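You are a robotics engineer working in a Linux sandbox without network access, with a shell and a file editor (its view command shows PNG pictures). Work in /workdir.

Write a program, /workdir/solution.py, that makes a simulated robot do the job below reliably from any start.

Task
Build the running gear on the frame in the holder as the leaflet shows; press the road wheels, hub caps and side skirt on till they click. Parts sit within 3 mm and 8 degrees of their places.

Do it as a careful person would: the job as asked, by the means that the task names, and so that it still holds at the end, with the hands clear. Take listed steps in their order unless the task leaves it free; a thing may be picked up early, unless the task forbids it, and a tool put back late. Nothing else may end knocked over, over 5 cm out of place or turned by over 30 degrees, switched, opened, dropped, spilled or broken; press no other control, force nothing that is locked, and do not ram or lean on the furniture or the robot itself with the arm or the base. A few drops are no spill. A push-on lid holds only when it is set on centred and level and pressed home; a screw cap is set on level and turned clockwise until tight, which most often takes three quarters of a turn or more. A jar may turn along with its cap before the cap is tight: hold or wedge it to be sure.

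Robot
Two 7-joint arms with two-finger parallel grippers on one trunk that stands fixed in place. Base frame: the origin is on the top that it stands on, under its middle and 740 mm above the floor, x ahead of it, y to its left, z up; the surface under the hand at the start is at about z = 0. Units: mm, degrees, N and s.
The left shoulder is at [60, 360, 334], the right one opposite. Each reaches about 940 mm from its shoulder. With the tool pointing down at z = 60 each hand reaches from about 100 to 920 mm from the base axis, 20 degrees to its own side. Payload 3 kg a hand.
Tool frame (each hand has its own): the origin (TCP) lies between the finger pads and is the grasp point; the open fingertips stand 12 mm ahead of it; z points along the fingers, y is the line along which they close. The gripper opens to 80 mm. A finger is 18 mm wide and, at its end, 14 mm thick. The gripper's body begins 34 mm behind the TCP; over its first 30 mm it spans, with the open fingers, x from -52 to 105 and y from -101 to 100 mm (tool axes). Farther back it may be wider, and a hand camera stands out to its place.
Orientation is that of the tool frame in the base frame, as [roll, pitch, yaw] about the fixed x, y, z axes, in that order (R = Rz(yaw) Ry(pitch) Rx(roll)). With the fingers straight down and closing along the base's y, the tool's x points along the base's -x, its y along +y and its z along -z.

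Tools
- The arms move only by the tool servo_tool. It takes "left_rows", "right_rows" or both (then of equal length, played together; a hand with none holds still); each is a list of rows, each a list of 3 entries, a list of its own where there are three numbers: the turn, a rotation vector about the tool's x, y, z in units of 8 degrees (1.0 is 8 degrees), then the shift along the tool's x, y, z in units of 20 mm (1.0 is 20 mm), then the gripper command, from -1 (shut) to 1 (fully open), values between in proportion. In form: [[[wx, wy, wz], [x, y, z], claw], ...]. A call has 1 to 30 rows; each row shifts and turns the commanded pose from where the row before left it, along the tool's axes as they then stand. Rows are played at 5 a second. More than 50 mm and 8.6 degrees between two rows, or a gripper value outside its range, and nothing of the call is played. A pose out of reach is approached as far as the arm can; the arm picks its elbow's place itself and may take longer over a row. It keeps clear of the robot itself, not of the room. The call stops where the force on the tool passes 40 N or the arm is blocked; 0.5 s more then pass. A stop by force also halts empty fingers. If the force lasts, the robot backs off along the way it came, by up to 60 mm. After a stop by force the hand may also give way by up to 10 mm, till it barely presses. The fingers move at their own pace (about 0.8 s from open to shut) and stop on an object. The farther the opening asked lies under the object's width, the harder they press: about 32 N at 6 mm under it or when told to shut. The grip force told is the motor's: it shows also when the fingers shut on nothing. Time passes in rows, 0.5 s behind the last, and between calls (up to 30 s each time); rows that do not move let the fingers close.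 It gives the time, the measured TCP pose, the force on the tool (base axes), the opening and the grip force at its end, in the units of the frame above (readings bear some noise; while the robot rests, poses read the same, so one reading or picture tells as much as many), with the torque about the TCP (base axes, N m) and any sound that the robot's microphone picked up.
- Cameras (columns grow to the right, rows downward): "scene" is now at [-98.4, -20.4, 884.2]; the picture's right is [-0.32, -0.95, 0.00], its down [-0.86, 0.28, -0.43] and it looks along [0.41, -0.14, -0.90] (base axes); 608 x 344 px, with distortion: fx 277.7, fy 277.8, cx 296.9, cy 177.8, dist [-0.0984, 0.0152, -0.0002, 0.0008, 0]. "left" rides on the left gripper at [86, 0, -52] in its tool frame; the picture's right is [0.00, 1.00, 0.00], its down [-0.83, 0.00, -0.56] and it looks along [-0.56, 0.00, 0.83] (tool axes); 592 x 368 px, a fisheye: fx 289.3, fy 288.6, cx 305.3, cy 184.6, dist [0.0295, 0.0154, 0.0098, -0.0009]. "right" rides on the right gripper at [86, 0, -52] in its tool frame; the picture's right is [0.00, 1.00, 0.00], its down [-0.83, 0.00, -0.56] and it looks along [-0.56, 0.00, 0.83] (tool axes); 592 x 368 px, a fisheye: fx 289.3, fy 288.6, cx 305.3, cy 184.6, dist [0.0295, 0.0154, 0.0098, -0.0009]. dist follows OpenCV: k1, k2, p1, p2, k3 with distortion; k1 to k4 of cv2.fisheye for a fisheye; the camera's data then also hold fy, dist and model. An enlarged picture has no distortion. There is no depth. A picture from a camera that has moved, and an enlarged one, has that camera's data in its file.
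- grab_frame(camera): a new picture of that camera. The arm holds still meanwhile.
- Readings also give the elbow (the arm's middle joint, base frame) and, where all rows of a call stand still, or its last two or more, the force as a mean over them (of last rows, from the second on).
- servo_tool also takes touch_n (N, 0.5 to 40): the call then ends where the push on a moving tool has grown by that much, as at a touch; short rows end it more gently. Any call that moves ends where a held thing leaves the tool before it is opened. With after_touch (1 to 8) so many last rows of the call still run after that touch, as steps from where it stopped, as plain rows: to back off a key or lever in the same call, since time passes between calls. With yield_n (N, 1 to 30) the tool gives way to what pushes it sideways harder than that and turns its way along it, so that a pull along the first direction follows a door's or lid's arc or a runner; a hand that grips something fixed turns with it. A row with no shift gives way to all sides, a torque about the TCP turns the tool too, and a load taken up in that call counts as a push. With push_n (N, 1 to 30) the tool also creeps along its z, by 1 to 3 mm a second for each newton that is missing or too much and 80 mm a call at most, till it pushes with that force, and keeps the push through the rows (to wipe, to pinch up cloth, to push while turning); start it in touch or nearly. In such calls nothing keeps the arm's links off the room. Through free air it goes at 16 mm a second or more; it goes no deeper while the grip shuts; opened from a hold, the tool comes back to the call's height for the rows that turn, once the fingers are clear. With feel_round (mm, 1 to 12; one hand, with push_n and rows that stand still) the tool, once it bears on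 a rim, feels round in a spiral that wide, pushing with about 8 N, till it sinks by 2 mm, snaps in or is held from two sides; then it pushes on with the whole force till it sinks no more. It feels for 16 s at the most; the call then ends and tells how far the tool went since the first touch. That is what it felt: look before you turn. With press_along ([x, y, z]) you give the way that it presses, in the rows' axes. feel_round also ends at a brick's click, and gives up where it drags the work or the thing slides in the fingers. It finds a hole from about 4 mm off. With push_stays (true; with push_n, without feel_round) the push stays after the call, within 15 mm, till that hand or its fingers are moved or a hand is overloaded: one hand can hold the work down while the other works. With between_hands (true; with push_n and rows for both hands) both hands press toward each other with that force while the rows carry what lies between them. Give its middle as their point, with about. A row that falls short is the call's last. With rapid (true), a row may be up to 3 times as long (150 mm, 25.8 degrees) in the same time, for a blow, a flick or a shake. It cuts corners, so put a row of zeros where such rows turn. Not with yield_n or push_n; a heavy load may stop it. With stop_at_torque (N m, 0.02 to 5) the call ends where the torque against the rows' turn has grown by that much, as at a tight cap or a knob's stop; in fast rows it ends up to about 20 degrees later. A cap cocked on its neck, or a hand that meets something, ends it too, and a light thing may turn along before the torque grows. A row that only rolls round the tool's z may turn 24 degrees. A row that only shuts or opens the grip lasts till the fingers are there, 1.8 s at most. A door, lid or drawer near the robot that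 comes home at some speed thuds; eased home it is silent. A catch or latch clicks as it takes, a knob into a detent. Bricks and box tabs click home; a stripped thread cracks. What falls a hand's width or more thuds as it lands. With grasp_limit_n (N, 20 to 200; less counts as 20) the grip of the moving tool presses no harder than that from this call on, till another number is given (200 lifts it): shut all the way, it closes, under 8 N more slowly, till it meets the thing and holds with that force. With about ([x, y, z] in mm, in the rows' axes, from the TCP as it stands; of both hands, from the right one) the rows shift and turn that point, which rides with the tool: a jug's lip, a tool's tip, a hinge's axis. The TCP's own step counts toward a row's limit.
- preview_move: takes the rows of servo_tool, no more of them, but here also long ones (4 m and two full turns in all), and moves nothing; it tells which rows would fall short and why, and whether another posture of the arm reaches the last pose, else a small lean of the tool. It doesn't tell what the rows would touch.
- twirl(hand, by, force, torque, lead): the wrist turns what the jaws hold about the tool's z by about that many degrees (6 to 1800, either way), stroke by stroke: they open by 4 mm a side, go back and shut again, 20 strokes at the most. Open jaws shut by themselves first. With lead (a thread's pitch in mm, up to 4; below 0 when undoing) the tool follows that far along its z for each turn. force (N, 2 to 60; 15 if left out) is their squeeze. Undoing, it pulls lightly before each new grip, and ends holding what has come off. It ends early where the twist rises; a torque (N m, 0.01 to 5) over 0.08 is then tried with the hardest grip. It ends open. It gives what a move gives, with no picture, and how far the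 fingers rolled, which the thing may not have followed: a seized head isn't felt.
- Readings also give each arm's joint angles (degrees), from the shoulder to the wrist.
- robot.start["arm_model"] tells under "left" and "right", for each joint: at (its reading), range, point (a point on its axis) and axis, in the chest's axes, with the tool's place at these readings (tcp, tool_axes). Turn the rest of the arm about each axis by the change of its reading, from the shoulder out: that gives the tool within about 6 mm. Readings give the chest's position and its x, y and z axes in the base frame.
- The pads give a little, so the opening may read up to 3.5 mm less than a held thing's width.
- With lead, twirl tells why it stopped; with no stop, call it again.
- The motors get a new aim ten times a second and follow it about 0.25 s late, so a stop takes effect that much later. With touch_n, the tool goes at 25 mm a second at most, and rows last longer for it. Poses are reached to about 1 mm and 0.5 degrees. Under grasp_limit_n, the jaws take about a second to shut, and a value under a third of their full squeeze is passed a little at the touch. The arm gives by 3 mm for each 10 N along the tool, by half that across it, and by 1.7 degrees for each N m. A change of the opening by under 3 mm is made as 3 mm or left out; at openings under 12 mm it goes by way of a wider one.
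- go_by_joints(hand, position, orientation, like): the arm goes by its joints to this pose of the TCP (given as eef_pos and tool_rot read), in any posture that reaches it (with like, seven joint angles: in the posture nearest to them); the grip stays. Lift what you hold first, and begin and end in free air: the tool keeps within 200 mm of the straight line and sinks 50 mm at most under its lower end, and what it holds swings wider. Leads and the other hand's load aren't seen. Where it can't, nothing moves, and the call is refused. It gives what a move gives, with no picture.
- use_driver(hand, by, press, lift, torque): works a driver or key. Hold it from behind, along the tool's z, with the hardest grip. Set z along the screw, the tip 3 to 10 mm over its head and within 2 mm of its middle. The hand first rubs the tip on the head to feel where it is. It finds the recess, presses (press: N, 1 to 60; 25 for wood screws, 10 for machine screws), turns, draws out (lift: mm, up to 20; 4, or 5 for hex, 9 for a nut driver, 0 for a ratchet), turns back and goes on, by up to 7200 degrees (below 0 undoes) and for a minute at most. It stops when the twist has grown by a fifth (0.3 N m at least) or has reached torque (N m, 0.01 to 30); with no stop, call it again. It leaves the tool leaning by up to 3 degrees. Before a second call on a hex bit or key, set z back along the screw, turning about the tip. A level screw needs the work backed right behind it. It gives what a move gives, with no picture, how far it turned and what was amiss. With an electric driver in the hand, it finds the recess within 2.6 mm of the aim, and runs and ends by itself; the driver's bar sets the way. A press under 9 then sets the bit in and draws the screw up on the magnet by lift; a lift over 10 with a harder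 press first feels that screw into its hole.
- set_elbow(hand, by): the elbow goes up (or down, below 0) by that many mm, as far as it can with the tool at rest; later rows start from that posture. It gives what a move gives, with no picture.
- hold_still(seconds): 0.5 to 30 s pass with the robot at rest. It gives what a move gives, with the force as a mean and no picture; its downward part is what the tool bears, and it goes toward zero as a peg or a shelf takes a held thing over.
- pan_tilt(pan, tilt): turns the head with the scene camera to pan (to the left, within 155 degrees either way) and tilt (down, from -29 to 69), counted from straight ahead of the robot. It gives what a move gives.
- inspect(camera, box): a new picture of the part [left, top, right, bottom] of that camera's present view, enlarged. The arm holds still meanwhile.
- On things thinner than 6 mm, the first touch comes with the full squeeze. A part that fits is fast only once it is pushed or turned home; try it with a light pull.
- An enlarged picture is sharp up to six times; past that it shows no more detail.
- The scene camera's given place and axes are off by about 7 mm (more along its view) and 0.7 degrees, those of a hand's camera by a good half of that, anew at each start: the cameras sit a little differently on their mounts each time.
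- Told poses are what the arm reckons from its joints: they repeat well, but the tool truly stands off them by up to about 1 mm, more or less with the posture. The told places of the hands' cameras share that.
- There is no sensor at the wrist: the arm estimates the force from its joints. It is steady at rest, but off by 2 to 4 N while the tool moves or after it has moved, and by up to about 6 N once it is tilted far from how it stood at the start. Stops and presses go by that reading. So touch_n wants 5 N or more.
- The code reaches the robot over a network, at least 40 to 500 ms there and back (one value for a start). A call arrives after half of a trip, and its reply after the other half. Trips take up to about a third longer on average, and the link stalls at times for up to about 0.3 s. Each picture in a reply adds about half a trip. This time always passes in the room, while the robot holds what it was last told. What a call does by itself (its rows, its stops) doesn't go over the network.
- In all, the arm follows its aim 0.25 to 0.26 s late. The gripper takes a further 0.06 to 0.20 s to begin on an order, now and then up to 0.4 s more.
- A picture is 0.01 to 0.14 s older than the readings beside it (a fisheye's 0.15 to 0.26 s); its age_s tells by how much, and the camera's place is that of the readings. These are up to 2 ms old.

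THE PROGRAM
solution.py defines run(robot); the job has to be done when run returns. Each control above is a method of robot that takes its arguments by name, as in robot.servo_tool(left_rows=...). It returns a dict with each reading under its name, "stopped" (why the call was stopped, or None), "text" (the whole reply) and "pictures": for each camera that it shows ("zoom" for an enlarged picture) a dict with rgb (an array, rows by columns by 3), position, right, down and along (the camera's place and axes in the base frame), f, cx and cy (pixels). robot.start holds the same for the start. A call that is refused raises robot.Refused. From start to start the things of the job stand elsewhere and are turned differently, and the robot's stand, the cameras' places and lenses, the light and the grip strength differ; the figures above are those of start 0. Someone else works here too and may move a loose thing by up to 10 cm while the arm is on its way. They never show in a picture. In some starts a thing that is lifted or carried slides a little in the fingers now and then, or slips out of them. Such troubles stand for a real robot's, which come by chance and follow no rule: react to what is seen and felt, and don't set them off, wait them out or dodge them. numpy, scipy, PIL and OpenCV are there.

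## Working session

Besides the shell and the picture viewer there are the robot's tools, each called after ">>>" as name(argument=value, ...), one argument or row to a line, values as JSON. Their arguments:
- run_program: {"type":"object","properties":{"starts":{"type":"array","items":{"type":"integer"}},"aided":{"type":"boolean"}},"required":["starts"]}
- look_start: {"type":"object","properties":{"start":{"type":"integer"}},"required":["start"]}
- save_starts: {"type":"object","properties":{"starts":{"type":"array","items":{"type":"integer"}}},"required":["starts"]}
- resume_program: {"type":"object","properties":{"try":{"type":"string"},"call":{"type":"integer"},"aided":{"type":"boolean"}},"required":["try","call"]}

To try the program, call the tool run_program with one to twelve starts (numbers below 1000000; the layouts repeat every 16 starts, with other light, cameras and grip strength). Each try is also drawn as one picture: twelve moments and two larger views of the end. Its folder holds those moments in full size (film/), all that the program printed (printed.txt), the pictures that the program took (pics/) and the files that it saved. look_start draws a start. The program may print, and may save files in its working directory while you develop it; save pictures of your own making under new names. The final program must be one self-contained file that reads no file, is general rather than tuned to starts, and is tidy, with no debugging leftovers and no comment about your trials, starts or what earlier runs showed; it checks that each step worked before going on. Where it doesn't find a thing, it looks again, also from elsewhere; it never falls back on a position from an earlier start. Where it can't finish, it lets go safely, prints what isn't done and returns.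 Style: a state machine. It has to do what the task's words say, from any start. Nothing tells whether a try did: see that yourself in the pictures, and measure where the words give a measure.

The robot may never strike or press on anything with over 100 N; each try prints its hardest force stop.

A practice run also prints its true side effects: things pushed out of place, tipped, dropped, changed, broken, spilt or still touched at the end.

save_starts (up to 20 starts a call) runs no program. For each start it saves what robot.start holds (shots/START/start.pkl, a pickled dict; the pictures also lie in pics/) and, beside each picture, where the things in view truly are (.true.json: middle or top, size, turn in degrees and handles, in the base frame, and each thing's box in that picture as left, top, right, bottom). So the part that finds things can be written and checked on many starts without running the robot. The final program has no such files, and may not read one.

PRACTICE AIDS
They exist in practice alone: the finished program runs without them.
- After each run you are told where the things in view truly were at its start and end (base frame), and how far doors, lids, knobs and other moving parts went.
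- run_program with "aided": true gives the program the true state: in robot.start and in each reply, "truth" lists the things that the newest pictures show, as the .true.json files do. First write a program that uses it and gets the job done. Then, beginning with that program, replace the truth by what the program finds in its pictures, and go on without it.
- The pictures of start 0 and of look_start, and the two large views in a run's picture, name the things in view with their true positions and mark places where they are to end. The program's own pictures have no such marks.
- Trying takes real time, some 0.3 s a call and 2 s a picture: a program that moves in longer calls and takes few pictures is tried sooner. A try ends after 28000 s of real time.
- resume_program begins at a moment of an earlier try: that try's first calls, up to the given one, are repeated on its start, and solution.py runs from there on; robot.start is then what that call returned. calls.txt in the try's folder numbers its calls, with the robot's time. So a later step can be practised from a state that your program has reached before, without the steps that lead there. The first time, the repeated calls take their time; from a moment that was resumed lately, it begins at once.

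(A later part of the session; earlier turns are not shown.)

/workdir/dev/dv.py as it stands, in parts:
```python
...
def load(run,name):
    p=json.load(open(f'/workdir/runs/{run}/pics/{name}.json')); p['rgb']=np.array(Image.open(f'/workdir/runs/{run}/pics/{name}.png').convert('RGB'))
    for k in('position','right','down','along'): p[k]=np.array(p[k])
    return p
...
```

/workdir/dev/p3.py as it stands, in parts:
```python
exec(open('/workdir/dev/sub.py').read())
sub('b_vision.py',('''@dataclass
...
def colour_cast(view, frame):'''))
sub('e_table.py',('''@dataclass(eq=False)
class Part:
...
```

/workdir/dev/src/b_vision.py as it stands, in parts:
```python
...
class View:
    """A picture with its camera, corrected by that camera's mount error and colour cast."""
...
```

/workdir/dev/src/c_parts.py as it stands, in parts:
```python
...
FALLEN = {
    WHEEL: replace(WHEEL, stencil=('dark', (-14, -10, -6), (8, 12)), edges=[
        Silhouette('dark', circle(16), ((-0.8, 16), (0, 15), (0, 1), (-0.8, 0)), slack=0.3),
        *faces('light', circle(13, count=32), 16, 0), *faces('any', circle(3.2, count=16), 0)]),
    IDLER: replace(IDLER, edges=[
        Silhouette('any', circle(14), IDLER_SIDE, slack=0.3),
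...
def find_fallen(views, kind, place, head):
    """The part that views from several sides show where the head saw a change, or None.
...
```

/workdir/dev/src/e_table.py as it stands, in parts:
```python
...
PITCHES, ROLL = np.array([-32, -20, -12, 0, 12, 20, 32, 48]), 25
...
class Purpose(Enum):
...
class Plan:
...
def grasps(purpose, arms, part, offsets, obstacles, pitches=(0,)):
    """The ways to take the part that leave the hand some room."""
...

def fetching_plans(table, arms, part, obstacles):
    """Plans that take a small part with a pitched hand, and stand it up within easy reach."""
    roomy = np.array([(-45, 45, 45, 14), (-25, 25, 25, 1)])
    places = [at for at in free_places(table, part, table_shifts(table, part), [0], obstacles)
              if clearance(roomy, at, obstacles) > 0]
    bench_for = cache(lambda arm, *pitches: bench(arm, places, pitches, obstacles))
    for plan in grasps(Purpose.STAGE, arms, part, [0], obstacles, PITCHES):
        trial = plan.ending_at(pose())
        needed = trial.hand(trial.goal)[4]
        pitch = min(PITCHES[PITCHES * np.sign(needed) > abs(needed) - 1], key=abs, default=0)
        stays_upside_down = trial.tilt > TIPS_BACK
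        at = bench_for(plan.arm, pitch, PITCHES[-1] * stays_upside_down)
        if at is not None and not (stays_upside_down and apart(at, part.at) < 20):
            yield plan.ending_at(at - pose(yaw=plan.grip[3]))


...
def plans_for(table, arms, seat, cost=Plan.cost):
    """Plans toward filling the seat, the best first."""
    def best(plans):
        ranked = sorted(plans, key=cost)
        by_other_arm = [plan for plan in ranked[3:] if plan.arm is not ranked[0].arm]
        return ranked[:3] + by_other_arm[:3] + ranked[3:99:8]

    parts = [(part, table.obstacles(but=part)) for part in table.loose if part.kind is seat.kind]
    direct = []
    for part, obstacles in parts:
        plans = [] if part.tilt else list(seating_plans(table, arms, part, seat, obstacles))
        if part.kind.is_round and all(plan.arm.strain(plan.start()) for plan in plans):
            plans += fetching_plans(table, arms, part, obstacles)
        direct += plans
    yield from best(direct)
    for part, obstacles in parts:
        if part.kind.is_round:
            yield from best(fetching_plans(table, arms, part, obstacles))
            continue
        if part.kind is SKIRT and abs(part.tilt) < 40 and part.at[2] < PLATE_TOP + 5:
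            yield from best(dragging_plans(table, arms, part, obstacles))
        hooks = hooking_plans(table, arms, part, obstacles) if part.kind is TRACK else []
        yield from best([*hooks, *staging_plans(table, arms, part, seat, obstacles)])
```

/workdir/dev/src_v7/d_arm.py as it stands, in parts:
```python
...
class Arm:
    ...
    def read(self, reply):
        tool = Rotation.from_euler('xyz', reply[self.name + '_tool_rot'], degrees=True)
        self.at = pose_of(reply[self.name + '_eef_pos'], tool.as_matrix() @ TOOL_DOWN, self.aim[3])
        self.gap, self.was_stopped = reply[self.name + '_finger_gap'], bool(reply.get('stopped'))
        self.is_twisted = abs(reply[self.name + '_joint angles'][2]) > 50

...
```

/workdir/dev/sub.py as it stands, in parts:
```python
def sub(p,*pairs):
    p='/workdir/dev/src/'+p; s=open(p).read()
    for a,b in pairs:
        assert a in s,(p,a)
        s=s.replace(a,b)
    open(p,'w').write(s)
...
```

```bash
cd /workdir && sed -n 1,330p dev/src/f_job.py
```

```text
# ------------------------------------------------------------------ the job

class State(Enum):
    SURVEY = auto()
    CALIBRATE = auto()
    SEARCH = auto()
    SWEEP = auto()
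    HUNT = auto()
    EXAMINE = auto()
    CHOOSE = auto()
    APPROACH = auto()
    DRAG = auto()
    HOOK = auto()
    GRASP = auto()
    CARRY = auto()
    ALIGN = auto()
    TURN_OVER = auto()
    INSERT = auto()
    PRESS = auto()
    RELEASE = auto()
    CHECK = auto()
    TAMP = auto()
    SET_DOWN = auto()
    RECOVER = auto()
    INSPECT = auto()
    WITHDRAW = auto()
    END = auto()


# How often a state may be entered for one seat before the job is given up.
PATIENCE = {
    State.SURVEY: 3, State.CALIBRATE: 3, State.SEARCH: 5, State.SWEEP: 2, State.EXAMINE: 25,
    State.CHOOSE: 45, State.APPROACH: 25, State.ALIGN: 25, State.TURN_OVER: 4, State.TAMP: 3,
}
USUAL_PATIENCE = 12

HEAD_AIMS = [(0, 62), (20, 62), (-20, 62)]
CARRY_HEIGHT, LOOK_HEIGHT = 75.0, 150.0
HANDOVER = pose(400, 0, 300)


class Job:
    """The state machine. Each state is a method that returns the next state."""

    def __init__(self, robot):
        self.robot, self.arms = robot, [Arm(robot, 'left'), Arm(robot, 'right')]
        self.table, self.visits = None, Counter()
        self.head_picture, self.frame_picture = None, None
        self.head_mount, self.head_cast = np.zeros(6), np.zeros(2)
        self.earlier_views = []  # the table as the head saw it before the present part was moved
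        self.suspects = []       # places where a lost part may lie
        self.plan = None         # what is being done for the present seat
        self.tried = []          # the poses at which a hand has tried to take a part for this seat
        self.fresh = []          # the parts that the working hand has just seen
        self.held = None         # the held part's pose in the hand's frame

    @property
    def seat(self):
        return next((seat for seat in self.table.seats if not seat.is_filled), None)

    @property
    def arm(self):
        return self.plan.arm

    def run(self):
        state = State.SURVEY
        while state is not State.END:
            self.visits[state] += 1
            if self.visits[state] > PATIENCE.get(state, USUAL_PATIENCE):
                state = State.WITHDRAW
            try:
                state = getattr(self, state.name.lower())()
            except (self.robot.Refused, ValueError, cv2.error) as fault:
                print(f'The step {state.name} broke off: {fault}')
                state = State.END if state is State.WITHDRAW else State.RECOVER
        self.report()

    def report(self):
        undone = [seat.name + (' (no click heard)' if seat.is_filled else '')
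                  for seat in (self.table.seats if self.table else seats_in_order())
                  if not (seat.is_filled and seat.is_fast)]
        print('Not done: ' + ', '.join(undone) if undone else 'The running gear is complete.')

    # ---- moves and looks that several states share

    def shape(self, arm):
        """The hand's shape, with that of the part that it holds."""
        shape = hand_shape(arm.opening)
        if self.held is not None and arm is self.arm:
            kind, (x, _, z) = self.plan.part.kind, self.held[:3]
            shape = np.vstack([shape, (x - kind.length / 2, x + kind.length / 2, kind.width / 2, z)])
        return shape

    def way(self, arm, goal, height):
        """Stops that lead up to at least that height, across with an upright hand, and down to the goal."""
        start, over = (at_height(at, max(at[2], height)) for at in (arm.aim, arm.unwound(goal)))
        leave, arrive = (at if arm.strain(pose(*at[:4])) else pose(*at[:4]) for at in (start, over))
        across = route(self.table, arm, leave, arrive, self.shape(arm)) if self.table else []
        return [start, leave, *across, over, at_height(over, goal[2])]

    def hub(self, arm):
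        """A pose in free air over the frame, from which the arm may move by its joints."""
        return pose(self.table.frame[0] - 20, self.table.frame[1], 170, arm.easy_yaw)

    def park(self, arm):
        if not arm.is_parked:
            if self.table:
                arm.go(*self.way(arm, self.hub(arm), CARRY_HEIGHT), rest=0)
            rest = arm.rest_pose
            arm.is_parked = arm.swing_to(rest) or arm.go(*self.way(arm, rest, rest[2]))

    def untwist(self, arm):
        """Work near its own base winds an arm's shoulder up; this brings the elbow back on top."""
        if arm.is_twisted:
            arm.go(*self.way(arm, self.hub(arm), CARRY_HEIGHT + 25), rest=0)
            arm.swing_to(self.hub(arm))

    def take_turn(self, arm):
        """Gets the other arm out of this one's way."""
        for other in self.arms:
            if other is not arm:
                self.park(other)

    def travel(self, arm, goal, height=CARRY_HEIGHT, **options):
        self.take_turn(arm)
        arm.is_parked = False
        if apart(goal, arm.aim) > 100:
            self.untwist(arm)
        return arm.go(*self.way(arm, goal, height), **options)

    def head_zoom(self, middle, half_x, half_y):
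        """An enlarged picture of that part of the table from the head camera."""
        wide = View(self.head_picture)
        corners = wide.project(middle + np.array(list(product((-half_x, half_x), (-half_y, half_y), [0]))))
        box = np.r_[np.maximum(corners.min(0), 0), np.minimum(corners.max(0), wide.size)]
        return self.robot.inspect(camera='scene', box=box.astype(int).tolist())['pictures']['zoom']

    def look_round(self, arm, place, reach):
        """Notes the loose parts that the hand's camera shows within reach of the place."""
        area = np.repeat(place[:2], 2) + reach * np.array([-1, 1, -1, 1])
        kinds = [kind for kind in self.table.wanted() if kind.is_round or kind is self.seat.kind]
        self.fresh = self.table.note([arm.view()], area, kinds)

    def just_saw(self, kind):
        return any(part.kind is kind for part in self.fresh)

    def holds_anything(self):
        return self.held is not None and self.arm.gap > 2

    def still_holds(self):
        """Tells whether the fingers hold the part, and squarely unless it has fallen."""
        part, gap = self.plan.part, self.arm.gap
        return gap > 2 if part.tilt else abs(gap - HANDLING[part.kind].gap) < 2.5

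    def seat_pose(self):
        """The seat's pose as the working arm reckons it."""
        return composed(self.arm.frame, self.seat.place)

    def hand_for(self, at, lift=0.0):
        """The hand's pose that brings the held part upright to a pose, or that far above it."""
        return self.arm.unwound(composed(at + pose(z=lift), inverted(self.held)))

    def hand_over_seat(self, lift):
        place = self.seat_pose()
        if self.seat.kind.is_round:
            place[3] = self.arm.aim[3] + self.held[3]
        return self.hand_for(place, lift)

    def underside(self):
        return composed(self.arm.at, self.held)[2]

    def see_held(self, view):
        """Measures the part's pose in the fingers, where it may have slid or tipped."""
        arm, kind = self.arm, self.plan.part.kind.in_full()

        def in_hand(values):
            return composed(values * (1, 1, 1, 0, 1, 0), pose(yaw=values[3]))

        guess, spread = pose(*self.held[:4]), (5, 2, 1.5, 3, 1.5 if kind.is_round else 6, 0)
        fits = [fit_thing(view, kind, guess + pose(pitch=pitch), spread, span,
                          None if kind.is_round else [0], lambda values: composed(arm.at, in_hand(values)))
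                for pitch, span in ((0, 3), (0, 10), (6, 5), (-6, 5))]
        values, support, _ = max(fits, key=lambda fit: fit[1] - abs(fit[0][4]) / 100)
        if kind.is_round:
            values[3] = guess[3]
        if support > 0.45:
            self.held = in_hand(values)
        return support > 0.45

    def has_clicked(self):
        return sum(arm.clicks for arm in self.arms) >= self.seat.clicks

    def push_home(self):
        """Presses with the seat's force and, where that brings no click, harder and free of side load."""
        self.arm.press(self.seat.force)
        if not self.has_clicked():
            self.arm.press(1.2 * self.seat.force, rest=12, yield_n=2)

    def head_view(self):
        """The frame as the head sees it, with both hands out of the way."""
        for arm in self.arms:
            self.park(arm)
        return View(self.head_zoom(self.table.frame[:3], 90, 200), self.head_mount, self.head_cast)

    def table_views(self):
        """The whole table as the head sees it, with both hands out of the way."""
        for arm in self.arms:
            self.park(arm)
        return [View(self.head_zoom(np.array([360, self.table.frame[1] + y, 0]), 280, 250),
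                     self.head_mount, self.head_cast) for y in (350, 0, -350)]

    # ---- the states

    def survey(self):
        """Finds the frame and the leaflet with the head camera."""
        for arm in self.arms:
            arm.rise_to(max(arm.aim[2], 350), rest=0)
            self.park(arm)
        pan, tilt = HEAD_AIMS[self.visits[State.SURVEY] - 1]
        self.robot.pan_tilt(pan=pan, tilt=tilt)
        self.head_picture = self.robot.grab_frame(camera='scene')['pictures']['scene']
        wide = View(self.head_picture, cast=rough_cast(View(self.head_picture)))
        for place in likely_places(wide, FRAME, (150, 700, -500, 500), 0, 6):
            self.frame_picture = self.head_zoom(place[:3] + (40, 0, 0), 200, 360)
            view = View(self.frame_picture)
            frame, support, _ = fit_thing(view, FRAME, place, (30, 30, 15, 5, 0, 0), 12)
            if support > 0.6:
                self.head_cast = colour_cast(view, frame)
                self.table = Table(at_height(frame, 0), self.arms)
                self.find_leaflet(View(self.frame_picture, cast=self.head_cast))
                return State.CALIBRATE
        return State.SURVEY

    def find_leaflet(self, view):
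        x, y = self.table.frame[:2]
        found = find([view], LEAFLET, (x + 60, x + 330, y - 380, y + 380), lambda at: 0, 12)
        self.table.leaflet = found[0] if found else self.table.leaflet

    def calibrate(self):
        """Measures the bare frame with each hand's camera, and all cameras by the frame."""
        for arm in self.arms:
            if arm.frame is not None:
                continue
            pictures, arm.opening = [], 80.0
            for x, y, z, turn in ((10, 0, 150, 0), (-11, 100, 90, 1), (-11, -70, 90, 1)):
                place = pose(*(self.table.frame[:2] + (x, y * arm.side)), z, turn * arm.easy_yaw)
                self.travel(arm, place, rest=2)
                pictures.append(arm.picture())
            frame, mount, cast, worth = calibrate(
                pictures, self.table.frame, (30, 30, 0.5, 3, 0, 0), (5, 5, 8, 0.5, 0.5, 0.5), [8, 20])
            if worth < 0.8:
                return State.SURVEY
            arm.frame, arm.mount, arm.cast = frame, mount, cast
        self.table.frame = np.mean([arm.frame for arm in self.arms], 0)
        _, self.head_mount, self.head_cast, _ = calibrate(
            [self.frame_picture], self.table.frame, np.zeros(6), (5, 5, 8, 0.7, 0.7, 0.7), [10, 20, 30, 45])
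        self.find_leaflet(View(self.frame_picture, self.head_mount, self.head_cast))
        return State.SEARCH

    def search(self):
        """Finds the trays and all loose parts with the head camera."""
        table, views = self.table, self.table_views()
        self.earlier_views = self.earlier_views or views
        table.trays = find(views, TRAY, table.area(), lambda at: MAT_TOP, 2) or table.trays
        table.loose, self.fresh = [part for part in table.loose if part.is_examined], []
        table.note(views, table.area(), table.wanted())
        if self.visits[State.SEARCH] == 3:
            return State.HUNT
        return State.CHOOSE if any(part.kind is self.seat.kind for part in table.loose) else State.SWEEP

    def sweep(self):
        """Looks over the table with the hands' cameras for a part that the head doesn't see."""
        for arm in self.arms:
            for x, y in ((-60, 40), (-30, 250), (60, 420)):
                place = pose(self.table.frame[0] + x, self.table.frame[1] + y * arm.side, 200)
                for yaw in (arm.easy_yaw, 2 * arm.easy_yaw):
                    if arm.may_take(place + pose(yaw=yaw)):
                        self.travel(arm, place + pose(yaw=yaw), 200, rest=2)
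                        self.look_round(arm, place, 300)
                    if self.just_saw(self.seat.kind):
                        return State.CHOOSE
        return State.HUNT

    def hunt(self):
        """Looks for a part that has fallen, by what has changed on the table."""
        table, kind = self.table, self.seat.kind
        balls = [(part.at[:3] + (0, 0, z), kind.width / 2 + 5)
                 for part in table.known() if part.kind is kind for z in (0, kind.height)]
        change = Change(self.table_views(), self.earlier_views, balls)
        self.suspects = [lowered(change, kind, place, table.floor(place))
                         for place in likely_places(change, FALLEN[kind], table.area(), MAT_TOP, 3)]
        if self.plan and self.plan.part.kind is kind:
            self.suspects.append(self.plan.part.at * (1, 1, 1, 1, 0, 0))
        return State.EXAMINE

    def examine(self):
        """Looks at a suspect place from several sides, to see whether and how the part lies there."""
        if not self.suspects:
            return State.SEARCH
        table, kind, place = self.table, self.seat.kind, self.suspects.pop(0)
        arm, looks = max(((arm, looks_at(table, arm, kind, place)) for arm in self.arms),
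                         key=lambda choice: (len(choice[1]), -apart(place, choice[0].base)))
        arm.opening, self.fresh, views = 80.0, [], []
        for look in looks:
            self.travel(arm, look, look[2], rest=2)
            middle = to_local(arm.at, place[:3] + (0, 0, kind.height / 2))
            views.append(arm.close_view(middle, (200, 150)) if kind.is_round else arm.view())
        part = find_fallen(views, kind, place, View(self.head_picture)) if len(views) > 1 else None
        if part is None or any(np.linalg.norm((part.at - other.at)[:3]) < 6 for other in table.known()
                               if other.kind.is_round == kind.is_round):
            return State.EXAMINE
        if self.plan:
            part.face_as(self.plan.part)
        table.loose.append(part)
        return State.CHOOSE

    def look_pose(self, plan):
        height = CARRY_HEIGHT if plan.part.kind.is_round else LOOK_HEIGHT
        return at_height(plan.hand(plan.part.at), max(height, plan.part.top() + 40))

    def is_over(self, plan):
        """Tells whether the hand stands over the plan's part and has just seen it."""
        look, hand = self.look_pose(plan), plan.arm.aim
        return plan.part in self.fresh and apart(look, hand) < 40 and abs(look[3] - hand[3]) < 35

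    def cost(self, plan):
        """A fallen part comes first, a plan under way is kept, and a grip that failed is changed."""
        start = plan.start()
```

```bash
cd /workdir && sed -n 330,620p dev/src/f_job.py
```

```text
        start = plan.start()
        repeats = sum(arm is plan.arm and (np.abs(start - at) < (20, 20, 20, 25, 10, 10)).all()
                      for arm, at in self.tried)
        is_stray = plan.part.is_examined or self.table.is_at_frame(plan.part.at)
        return plan.cost() - 8 * self.is_over(plan) - 100 * is_stray + 10 * repeats

    def lies_on_seat(self, part):
        """Tells whether a loose part has come to lie on the present seat, and only needs pressing.

        A skirt may hang tipped on its posts, and then lies a little aside; pressing levels it.
        """
        if self.plan is None or part.kind is not self.seat.kind or self.visits[State.TAMP] >= 2:
            return False
        tilt, place = abs(part.tilt), self.seat_pose()
        is_near = apart(part.at, place) < 4 + tilt / 20 and part.at[2] < place[2] + 6
        return is_near and tilt <= 50 * (part.kind is SKIRT)

    def choose(self):
        """Picks a part, an arm and a grip for the next seat."""
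        if self.seat is None:
            return State.INSPECT
        placed = next(filter(self.lies_on_seat, self.table.loose), None)
        if placed:
            self.table.loose.remove(placed)
            return State.TAMP
        if self.plan and not self.fresh:
            self.untwist(self.arm)
        for plan in plans_for(self.table, self.arms, self.seat, self.cost):
            arm, look = plan.arm, self.look_pose(plan)
            self.take_turn(arm)
            end = plan.hand(plan.goal)
            stops = [*self.way(arm, look, look[2]), plan.start(), look, at_height(end, look[2]), end]
            if arm.reaches(*stops):
                self.plan = plan
                return self.taking_state() if self.is_over(plan) else State.APPROACH
        return State.SEARCH

    def taking_state(self):
        return {Purpose.DRAG: State.DRAG, Purpose.HOOK: State.HOOK}.get(self.plan.purpose, State.GRASP)

    def approach(self):
        """Goes over the part and looks where it lies now."""
        plan, look = self.plan, self.look_pose(self.plan)
        self.arm.opening = plan.opening
        arrived = self.travel(self.arm, look, look[2], rest=2)
        if plan.part.is_examined:
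            return self.taking_state()
        self.table.loose.remove(plan.part)
        self.look_round(self.arm, plan.part.at, 130 if plan.part.kind.is_round else 260)
        if not (arrived and self.just_saw(plan.part.kind)):
            self.tried.append((self.arm, plan.start()))
        return State.CHOOSE

    def come_down(self, hand, top):
        """Goes to just above a part's top and then feels its way down to the pose."""
        arm = self.arm
        above = at_height(hand, top + FINGERTIP + 5)
        arm.opening, self.fresh = self.plan.opening, []
        arrived = arm.go(at_height(hand, arm.aim[2]), at_height(above, above[2] + 15), rest=0)
        if arrived and not arm.touches_twice(above[2], pace=5):
            arm.settle(above, (0.5, 0.5, 3, 1, 1, 1))
            touched = arm.touches_twice(hand[2] + max(0.0, arm.aim[2] - arm.at[2]))
            if not touched and arm.at[2] > hand[2] + 1.5:
                arm.touch_down(arm.aim[2] - (arm.at[2] - hand[2]))

    def leave_slid(self):
        """Draws back from a part that should now lie flat at the goal; the next approach checks that."""
        part, goal = self.plan.part, self.plan.goal
        part.at, part.tilt, part.is_examined = pose(*goal[:2], MAT_TOP, goal[3]), 0.0, False
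        self.arm.rise_to(CARRY_HEIGHT, rest=0)
        return State.CHOOSE

    def drag(self):
        """Slides the skirt along under two fingertips."""
        arm, plan = self.arm, self.plan
        start, end = plan.start(), plan.hand(plan.goal)
        self.come_down(start - pose(z=5), plan.part.top())
        if abs(arm.at[2] - start[2]) < 3 + 2 * plan.part.is_examined:
            arm.press(8, at_height(arm.aim + 1.05 * (end - start), arm.aim[2]), rest=1)
        return self.leave_slid()

    def hook(self):
        """Pulls the track along by two fingertips in its loop."""
        arm, plan = self.arm, self.plan
        self.tried.append((arm, plan.start()))
        self.come_down(plan.start(), plan.part.top())
        arm.rise_to(arm.at[2] + 1, rest=0)
        arm.go(at_height(plan.hand(plan.goal), arm.aim[2]), pace=4, touch_n=15)
        return self.leave_slid()

    def grasp(self):
        """Takes the part, and checks by the fingers' gap that it is held."""
        arm, part, start = self.arm, self.plan.part, self.plan.start()
        self.tried.append((arm, start))
        self.come_down(start, part.top())
        if arm.at[2] > start[2] + (4 if part.is_examined else 2.5):
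            return State.RECOVER
        arm.grip(0)
        if not self.still_holds():
            return State.RECOVER
        self.table.loose.remove(part)
        self.held = inverted(self.plan.grip + pose(z=arm.at[2] - start[2] + abs(self.plan.lean) / 4))
        return State.CARRY

    def carry(self):
        """Brings the held part to above its goal, and checks that it is still held."""
        arm, plan, kind = self.arm, self.plan, self.plan.part.kind
        height = CARRY_HEIGHT + (25 if plan.part.is_examined else 0 if kind.is_round else 8)
        end = at_height(plan.hand(plan.goal), height)
        if plan.purpose is Purpose.SEAT and kind.is_round:
            end[2:4] = self.seat.entry + 10 - self.held[2], self.roomiest_yaw(plan.hand(plan.goal))
        elif plan.purpose is Purpose.SEAT:
            end[0] += HANDLING[kind].aside
        arrived = self.travel(arm, end, height, rest=2)
        if not self.still_holds():
            return State.RECOVER
        return State.ALIGN if arrived and plan.purpose is Purpose.SEAT else State.SET_DOWN

    def roomiest_yaw(self, hand):
        """A yaw near the hand's at which its fingers clear the parts beside the seat."""
        shape, obstacles = hand_shape(self.seat.kind.width + 8), self.table.obstacles()
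        above_plate = obstacles[(obstacles[:, 2] > 20) & (np.hypot(*(obstacles[:, :2] - hand[:2]).T) > 17)]
        return hand[3] + max((0, 8, -8, 16, -16), key=lambda turn: min(
            4, clearance(shape, hand + pose(yaw=turn), above_plate)))

    def align(self):
        """Brings the held part over its seat, by where it is seen to sit in the fingers."""
        arm, seat = self.arm, self.seat
        view = arm.close_view() if seat.kind.is_round else arm.view()
        if not self.see_held(view) or np.abs(self.held[4:]).max() > 10:
            return State.SET_DOWN
        if seat.kind is SKIRT and not shows_print(view, composed(arm.at, self.held)):
            return State.TURN_OVER
        hover = self.hand_over_seat(seat.entry + 2 - seat.place[2])
        if not seat.kind.is_round:
            arm.go(at_height(hover, arm.aim[2]), hover + pose(z=15), pace=20, rest=0)
        arm.go(at_height(hover, arm.aim[2]), hover, pace=5, rest=0)
        arm.settle(hover, (0.25, 0.25, 1.2, 2 if seat.kind.is_round else 0.1, 0.5, 0.5))
        return State.INSERT if self.still_holds() else State.RECOVER

    def turn_over(self):
        """Passes a skirt that is upside down to the other hand, which takes it from the other face."""
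        giver, taker = self.arm, next(arm for arm in self.arms if arm is not self.arm)
        (x, _, z, yaw), handling = self.held[:4], HANDLING[SKIRT]
        beside = 35 if x > 35 else -35
        offer = HANDOVER + pose(roll=-90 * giver.side)
        take = composed(offer, pose(beside, 0, z + SKIRT.height - handling.height, roll=180))
        self.travel(giver, HANDOVER, HANDOVER[2], rest=0)
        taker.opening, taker.is_parked = SKIRT.width + 24, False
        is_offered = giver.go(offer, swing=6) and self.still_holds()
        if is_offered and taker.go(*(composed(take, pose(z=back)) for back in (150, 40)), swing=6, rest=0):
            taker.go(take, pace=5, touch_n=15)
            taker.settle(take, (2, 0.7, 0.7, 1, 1, 1))
            taker.grip(0)
        if abs(taker.gap - handling.gap) < 2.5:
            self.held = pose(x - beside, 0, -handling.height, -yaw)
            self.plan = replace(self.plan, arm=taker, grip=inverted(self.held))
        idle = giver if self.arm is taker else taker
        idle.grip(SKIRT.width + 24)
        idle.go(composed(idle.aim, pose(z=60)), pace=15, rest=0)
        idle.is_parked = idle.go(idle.rest_pose, swing=6, rest=0)
        self.arm.go(HANDOVER, swing=6, rest=0)
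        return State.CARRY

    def insert(self):
        """Lowers the part onto its pins, and feels for them if it bears on top."""
        arm, seat = self.arm, self.seat
        arm.touch_down(self.hand_over_seat(0)[2], force=9, pace=2)
        if self.underside() > seat.place[2] + 3.2:
            arm.press(10, feel_round=3)
        if not self.still_holds():
            return State.RECOVER
        if self.underside() < seat.place[2] + 3.2 or arm.clicks:
            return State.PRESS
        arm.rise_to(seat.entry + 12 - self.held[2], pace=10, rest=0)
        return State.CARRY if self.visits[State.INSERT] % 3 else State.SET_DOWN

    def press(self):
        """Presses the part home."""
        self.push_home()
        return State.RELEASE

    def let_go(self, height):
        self.arm.grip(self.plan.part.kind.width + 8)
        self.held = None
        self.arm.go(at_height(self.arm.aim, self.arm.aim[2] + 25), pace=12, rest=0)
        self.arm.rise_to(height, rest=2)

    def release(self):
        """Leaves the part on its seat."""
        self.let_go(CARRY_HEIGHT + 10)
        return State.CHECK

    def check(self):
        """Looks whether the part is on its seat; one that should click has to have been heard to."""
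        arm, seat = self.arm, self.seat
        if not (seat.kind.is_round and shows_seated(arm.view(), arm.frame, seat)
                or shows_seated(self.head_view(), self.table.frame, seat)):
            return State.RECOVER
        seat.is_fast = self.has_clicked()
        if not seat.is_fast and self.visits[State.TAMP] < 2:
            return State.TAMP
        seat.is_filled = True
        if seat.kind is TRACK:
            self.earlier_views = self.table_views()
        self.visits, self.tried = Counter(), []
        for arm in self.arms:
            arm.clicks = 0
        return State.CHOOSE

    def tamp(self):
        """Presses a part that hasn't clicked with the shut fingertips, and feels whether it lies flush."""
        arm, seat = self.arm, self.seat
        top = max(seat.place[2] + seat.kind.height, seat.entry)
        spot = pose(*self.seat_pose()[:2], top + FINGERTIP, arm.easy_yaw)
        arm.grip(0)
        self.travel(arm, spot + pose(z=20), rest=0)
        arm.touch_down(spot[2] - 3)
        self.push_home()
        is_flush = arm.at[2] < spot[2] + 2
        arm.rise_to(CARRY_HEIGHT, rest=0)
        arm.opening = seat.kind.width + 16
        arm.rise_to(CARRY_HEIGHT + 10, rest=2)
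        return State.CHECK if is_flush else State.RECOVER

    def set_down(self):
        """Lays the held part down: where the plan wants it, where it lay, or on a free place."""
        arm, plan, table = self.arm, self.plan, self.table
        part, obstacles = plan.part, table.obstacles()
        places = [plan.goal] if plan.purpose is Purpose.STAGE else []
        places += [] if table.is_at_frame(part.at) else [part.at]
        places += free_places(table, part, lane_shifts(table, part), [0, 90, -90, 180], obstacles)
        opening = part.kind.width + 8
        for at in [*places, part.at]:
            hand = self.hand_for(at)
            in_reach = arm.may_take(hand) and arm.strain(hand) < arm.strain(plan.start()) + 5
            if in_reach and clearance(hand_shape(opening), hand, obstacles) > (0 if at is plan.goal else 5):
                break
        arrived = self.travel(arm, hand + pose(z=15), CARRY_HEIGHT + 25, rest=0)
        if not self.holds_anything():
            return State.RECOVER
        if not (arm.touch_down(hand[2] - 12, force=6) and self.underside() < at[2] + 18 or arrived):
            return State.SET_DOWN
        arm.rise_to(arm.at[2], rest=0)
        lies_as_planned = plan.purpose is Purpose.STAGE and not part.tilt and self.still_holds()
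        self.let_go(CARRY_HEIGHT)
        plan.part = Part(part.kind, at, part.tilt)
        if not lies_as_planned:
            return State.HUNT
        table.loose.append(plan.part)
        return State.CHOOSE

    def recover(self):
        """Opens, draws back and looks afresh, after a miss, a knock or a slip."""
        if self.plan is None or self.seat is None:
            return State.WITHDRAW
        arm, part = self.arm, self.plan.part
        if self.holds_anything():
            return State.SET_DOWN
        self.held, was_missed = None, part in self.table.loose
        if was_missed:
            self.table.loose.remove(part)
        arm.grip(max(self.plan.opening, min(arm.gap + 6, 80)))
        arm.rise_to(max(arm.aim[2], LOOK_HEIGHT), rest=2)
        if was_missed and not part.is_examined:
            self.look_round(arm, arm.at, 260)
            if self.just_saw(part.kind):
                return State.CHOOSE
        return State.HUNT

    def inspect(self):
        """Looks the finished work over; the caps and the skirt hide some of it."""
        view = self.head_view()
        for seat in self.table.seats:
            if seat.kind not in (IDLER, SPROCKET, TRACK):
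                seat.is_filled = shows_seated(view, self.table.frame, seat)
        return State.WITHDRAW

    def withdraw(self):
        """Lays down what is still held, and takes both hands clear."""
        for _ in range(3):
            if self.holds_anything():
                self.set_down()
        for arm in self.arms:
            self.park(arm)
        return State.END


def run(robot):
    Job(robot).run()
```

```bash
cd /workdir && cat dev/t45.py; echo ------; cat dev/t46.py; echo -----; cat dev/dv.py; ls runs/055_start8024 runs/055_start8030
```

```text
exec(open('/workdir/dev/dv.py').read())
import re
from multiprocessing import Pool
YF={0:-110,2:-60,7:40,13:40,15:40,12:90}
def items():
    seen={}
    for f in sorted(glob.glob('/workdir/runs/0[3-9]*/pics/00[6-9]_scene.png')):
        run=f.split('/')[3]; s=int(run.split('start')[1]); seen[s]=(run,os.path.basename(f)[:-4],s)
    return list(seen.values())
def true(s): return pose(330 if s%16==10 else 380,YF.get(s%16,-10))
def one(it):
    run,n,s=it; p=load(run,n); v=View(p); t=true(s)
    f,sup,_=fit_thing(v,FRAME,t,(30,30,15,5,0,0),20,[0])
    c=colour_cast(v,f)
    lum=v.colour.mean(-1); sh=v.shade(); m=(lum>np.percentile(lum,75))&(v.colour.max(-1)<250)
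    w=np.median(sh[m],0)
    def rank(cast):
        pl=likely_places(View(p,cast=cast),FRAME,(150,700,-500,500),0,8)
        return next((i for i,q in enumerate(pl) if apart(q,t)<35 and abs(wrapped(q[3],180))<8),9)
    return s,c,w,sup,rank(np.zeros(2)),rank(c)
if __name__=='__main__':
    R=Pool(4).map(one,items()); pickle.dump(R,open('/tmp/casts.pkl','wb'))
    C=np.array([r[1] for r in R]); W=np.array([r[2] for r in R])
    print(len(R),'cast',C.mean(0),C.std(0),C.min(0),C.max(0)); print('white',W.mean(0),W.std(0)); D=W-C; print('white-cast',D.mean(0),D.std(0),D.min(0),D.max(0))
    print(Counter(r[4] for r in R),Counter(r[5] for r in R))
    for r in R:
        if r[4]: print(r)
------
exec(open('/workdir/dev/dv.py').read())
EX=pickle.load(open('/workdir/runs/055_start8024/exams.pkl','rb'))
ims=[]
for e in (EX[0],EX[4]):
    vs=[View(p,e['mount'],e['cast']) for p in e['views']]; t=e['truth']
    def arrange(values):
        middle = pose(z=8)
        return composed(composed(values * (1, 1, 1, 1, 0, 1), middle + pose(pitch=values[4])), -middle)
    best=None
    for yaw in range(0,360,45):
        f=adjust(vs,FALLEN[SPROCKET].edges,pose(*(np.array(t['centre'])-(0,0,8)),yaw,90),(20,20,15,30,30,0),0,(6,4,3,2,1,.6),arrange)
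        if best is None or f[1]>best[1]: best=f
    print(e['place'],t['centre'],best)
    for v in vs: ims.append(draw(v,FALLEN[SPROCKET].edges,arrange(best[0]),1,400))
sheet(ims,3,rot=False)
-----
# offline helpers
import pickle, json, glob, os, sys, time
from PIL import Image, ImageDraw
for f in sorted(glob.glob('/workdir/dev/src/[a-e]_*.py')): exec(compile(open(f).read(), f, 'exec'))
np.set_printoptions(suppress=True, precision=2, linewidth=200)
def pk(path):
    return list(pickle.load(open(path,'rb'))['pictures'].values())[0]
def draw(view, edges, at, scale=1, box=None, reach=.5):
    im = cv2.resize(view.picture['rgb'], None, fx=scale, fy=scale, interpolation=cv2.INTER_CUBIC)
    allp=[]
    for t in tracings(view, edges, at):
        t.follow(at, reach); m=t.misfit(at)
        for p, tr, mm in zip(t.pixels(at), t.trust, m):
            q=(p+.5)*scale-.5; allp.append(q)
            cv2.circle(im, (int(round(q[0]*16)), int(round(q[1]*16))), 20, (0,255,0) if tr>.5 and abs(mm)<2.5 else (255,0,0), -1, cv2.LINE_AA, 4)
    if box and allp:
        c=(np.min(allp,0)+np.max(allp,0))/2
        im=cv2.getRectSubPix(im,(box,box),(float(round(c[0])),float(round(c[1]))))
    return im
def sheet(ims, cols, name='a', labels=None, rot=True):
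    h=max(i.shape[0] for i in ims); w=max(i.shape[1] for i in ims)
    M=np.zeros(((len(ims)+cols-1)//cols*h, cols*w, 3), np.uint8)
    for k,i in enumerate(ims):
        if i.ndim==2: i=np.dstack([i]*3)
        i=np.ascontiguousarray(i[::-1,::-1] if rot else i)
        if labels: cv2.putText(i,labels[k],(3,14),cv2.FONT_HERSHEY_SIMPLEX,.45,(255,255,0),1,cv2.LINE_AA)
        M[k//cols*h:k//cols*h+i.shape[0], k%cols*w:k%cols*w+i.shape[1]]=i
    Image.fromarray(M).save(f'/workdir/pics/{name}.png')
def load(run,name):
    p=json.load(open(f'/workdir/runs/{run}/pics/{name}.json')); p['rgb']=np.array(Image.open(f'/workdir/runs/{run}/pics/{name}.png').convert('RGB'))
    for k in('position','right','down','along'): p[k]=np.array(p[k])
    return p
def cal(run): return pickle.load(open(f'/workdir/runs/{run}/cal.pkl','rb'))
def hand_of(p):
    # hand pose from a hand camera's wide picture
    y=p['right']; a=p['along']; d=p['down']; ang=np.arctan2(.56,.83)
    zt=np.cos(ang)*a-np.sin(ang)*d; xt=np.cross(y,zt)
    return p['position']-86*xt+52*zt, np.column_stack([-xt,y,-zt])
runs/055_start8024:
cal.pkl
calls.txt
exams.pkl
film
film.png
log.txt
pics
printed.txt
solution.py

runs/055_start8030:
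calls.txt
film
film.png
log.txt
pics
printed.txt
solution.py
```

```bash
cd /workdir && sed -e 's/rank(np.zeros(2)),rank(c)/rank(np.zeros(2)),rank(rough_cast(v))/' dev/t45.py > /tmp/t47.py && time python3 /tmp/t47.py; ls runs/*/exams.pkl | wc -l; grep -n "exams" -A12 dev/dbg.py | head -60
```

```text
120 cast [ 0.02 -0.05] [0.03 0.04] [-0.09 -0.13] [0.1  0.05]
white [ 0.01 -0.02] [0.03 0.03]
white-cast [-0.01  0.04] [0.01 0.01] [-0.02 -0.01] [0.1  0.06]
Counter({0: 118, 1: 1, 4: 1}) Counter({0: 120})
(48, array([-0.04,  0.03]), array([-0.05,  0.06], dtype=float32), np.float32(0.78335315), 1, 0)
(8030, array([-0.04,  0.05]), array([-0.04,  0.07], dtype=float32), np.float32(0.771442), 4, 0)
41
real	1m37.547s
user	2m50.188s
sys	0m5.816s
```

```bash
cd /workdir && cat dev/tumble.py | head -80; grep -ln "exams" dev/*.py; grep -n -i "exam" dev/dbg.py
```

```text
# ---- development: made-up tumbles
import random as _rd
_carry = Job.carry
_done = set()
def _tumble(self):
    if not _done: _rd.seed(int(abs(self.robot.start['left_eef_pos'][0]) * 10) + SEED)
    arm, kind = self.arm, self.seat.kind
    if self.plan.purpose is not Purpose.SEAT or self.seat.name in _done: return _carry(self)
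    _done.add(self.seat.name)
    if _rd.random() > CHANCE(kind): return _carry(self)
    goal = self.plan.hand(self.plan.goal); u = _rd.choice([1, _rd.random(), _rd.random(), _rd.random()])
    at = pose(*(arm.aim[:2] * (1 - u) + goal[:2] * u + [_rd.uniform(-12, 12), _rd.uniform(-12, 12)]), 75 if kind.is_round else 83, goal[3])
    self.travel(arm, at, at[2], rest=0)
    if kind.is_round: arm.go(at + pose(z=8, pitch=_rd.choice([0, 25, 50, 50, 65]) * (u < 1 or 0.5), yaw=_rd.uniform(-30, 30)))
    else: arm.go(at + pose(yaw=_rd.uniform(-8, 8), roll=_rd.choice([0, 0, 12, -12])))
    arm.grip(75)
    arm.go(at_height(at, 120), rest=3); arm.grip(0)
    _l(f"      FAKE tumble {kind.name} from {at}")
    return State.RECOVER
Job.carry = _tumble
_ff = find_fallen; _EX = []; _JOB = []
_ex = Job.examine
def _examine(self):
    _JOB[:] = [self]; return _ex(self)
Job.examine = _examine
def find_fallen(views, kind, place, head):
    p = _ff(views, kind, place, head); job = _JOB[0]
    r = job.robot.grab_frame(camera=next(a.name for a in job.arms if not a.is_parked))
    if 'truth' in r:
        T = r['truth']; T = T.get('things', T) if isinstance(T, dict) else T
        t = min((t for t in T if kind.name.split()[-1] in t['name']), key=lambda t: apart(t['centre'], place), default=None)
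        if t: _l(f"      FAKE truth {np.array(t['centre']) - (0, 0, kind.height / 2)} yaw {t['yaw'] + 90} tilt {t['tilt']}")
        a = next(a for a in job.arms if not a.is_parked)
        _EX.append(dict(kind=kind.name, place=place, truth=t, views=[v.picture for v in views], mount=a.mount, cast=a.cast, frame=job.table.frame, head=head.origin))
        _pk.dump(_EX, open('exams.pkl', 'wb'))
    return p
dev/t46.py
dev/tumble.py
33:        elif name == 'examine': x = ' '.join(f'{q.kind.name} {q.at} tilt {q.tilt:.0f}' for q in self.table.loose if q.is_examined)
```

```bash
cd /workdir && cat > /tmp/t48.py <<'E'
exec(open('/workdir/dev/dv.py').read())
from multiprocessing import Pool
class H: pass
def one(it):
    f,i=it
    e=pickle.load(open(f,'rb'))[i]
    kind={k.name:k for k in FALLEN}[e['kind']]
    vs=[View(p,e['mount'],e['cast']) for p in e['views']]
    h=H(); h.origin=e['head']
    keep=FALLEN[kind].least; FALLEN[kind].least=0
    sup=[]
    global adjust
    a0=adjust
    def a(*x,**k):
        r=a0(*x,**k); sup.append(r); return r
    adjust=a
    p=find_fallen(vs,kind,e['place'],h)
    adjust=a0; FALLEN[kind].least=keep
    if p is None: return f,i,None
    s=[r for r in sup if np.allclose(r[0][:3],p.at[:3])][0]
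    t=e['truth']; c=np.array(t['centre'])-(0,0,kind.height/2)
    return f.split('/')[3],i,round(float(s[1]),2),round(float(s[2]),2),round(float(np.linalg.norm(c-p.at[:3])),1),round(p.tilt),t['tilt'],p.at[:3]
if __name__=='__main__':
    its=[]
    for f in sorted(glob.glob('/workdir/runs/*/exams.pkl')):
        for i,e in enumerate(pickle.load(open(f,'rb'))):
            if e['kind']=='sprocket' and e['truth']: its.append((f,i))
    print(len(its))
    for r in Pool(4).map(one,its): print(r)
E
time python3 /tmp/t48.py
```

```text
95multiprocessing.pool.RemoteTraceback: 
"""
Traceback (most recent call last):
  File "/tmp/t48.py", line 9, in one
    h=H(); h.origin=e['head']
                    ~^^^^^^^^
KeyError: 'head'
"""

The above exception was the direct cause of the following exception:

Traceback (most recent call last):
  File "/tmp/t48.py", line 29, in <module>
    for r in Pool(4).map(one,its): print(r)
             ~~~~~~~~~~~^^^^^^^^^
KeyError: 'head'

real	5m57.827s
user	10m20.430s
sys	0m3.844s
```

```bash
cd /workdir && cat > /tmp/e1.py <<'E'
exec(open('/workdir/dev/sub.py').read())
sub('e_table.py',
('def fetching_plans(table, arms, part, obstacles):','def fetching_plans(table, arms, part, obstacles, offsets=(0,)):'),
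('for plan in grasps(Purpose.STAGE, arms, part, [0], obstacles, PITCHES):','for plan in grasps(Purpose.STAGE, arms, part, offsets, obstacles, PITCHES):'),
('yield from best(fetching_plans(table, arms, part, obstacles))','yield from best(fetching_plans(table, arms, part, obstacles, (0, -5, 5)))'))
E
python3 /tmp/e1.py && diff dev/src_v7/e_table.py dev/src/e_table.py; sh dev/mk.sh; tail -3 solution.py
sed -i "s/h.origin=e\['head'\]/h.origin=e.get('head',np.array([-98.,-20,884]))/; s/Pool(4).map(one,its)/Pool(2).imap(one,its)/; s/print(r)$/print(r,flush=True)/" /tmp/t48.py
nohup nice python3 /tmp/t48.py > /tmp/t48.out 2>&1 &
```

```text
339c339
< def fetching_plans(table, arms, part, obstacles):
---
> def fetching_plans(table, arms, part, obstacles, offsets=(0,)):
345c345
<     for plan in grasps(Purpose.STAGE, arms, part, [0], obstacles, PITCHES):
---
>     for plan in grasps(Purpose.STAGE, arms, part, offsets, obstacles, PITCHES):
349,350c349,351
<         at = bench_for(plan.arm, pitch, PITCHES[-1] if trial.tilt > TIPS_BACK else 0)
<         if at is not None:
---
>         stays_upside_down = trial.tilt > TIPS_BACK
>         at = bench_for(plan.arm, pitch, PITCHES[-1] * stays_upside_down)
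>         if at is not None and not (stays_upside_down and apart(at, part.at) < 20):
429c430
<             yield from best(fetching_plans(table, arms, part, obstacles))
---
>             yield from best(fetching_plans(table, arms, part, obstacles, (0, -5, 5)))

def run(robot):
    Job(robot).run()
```

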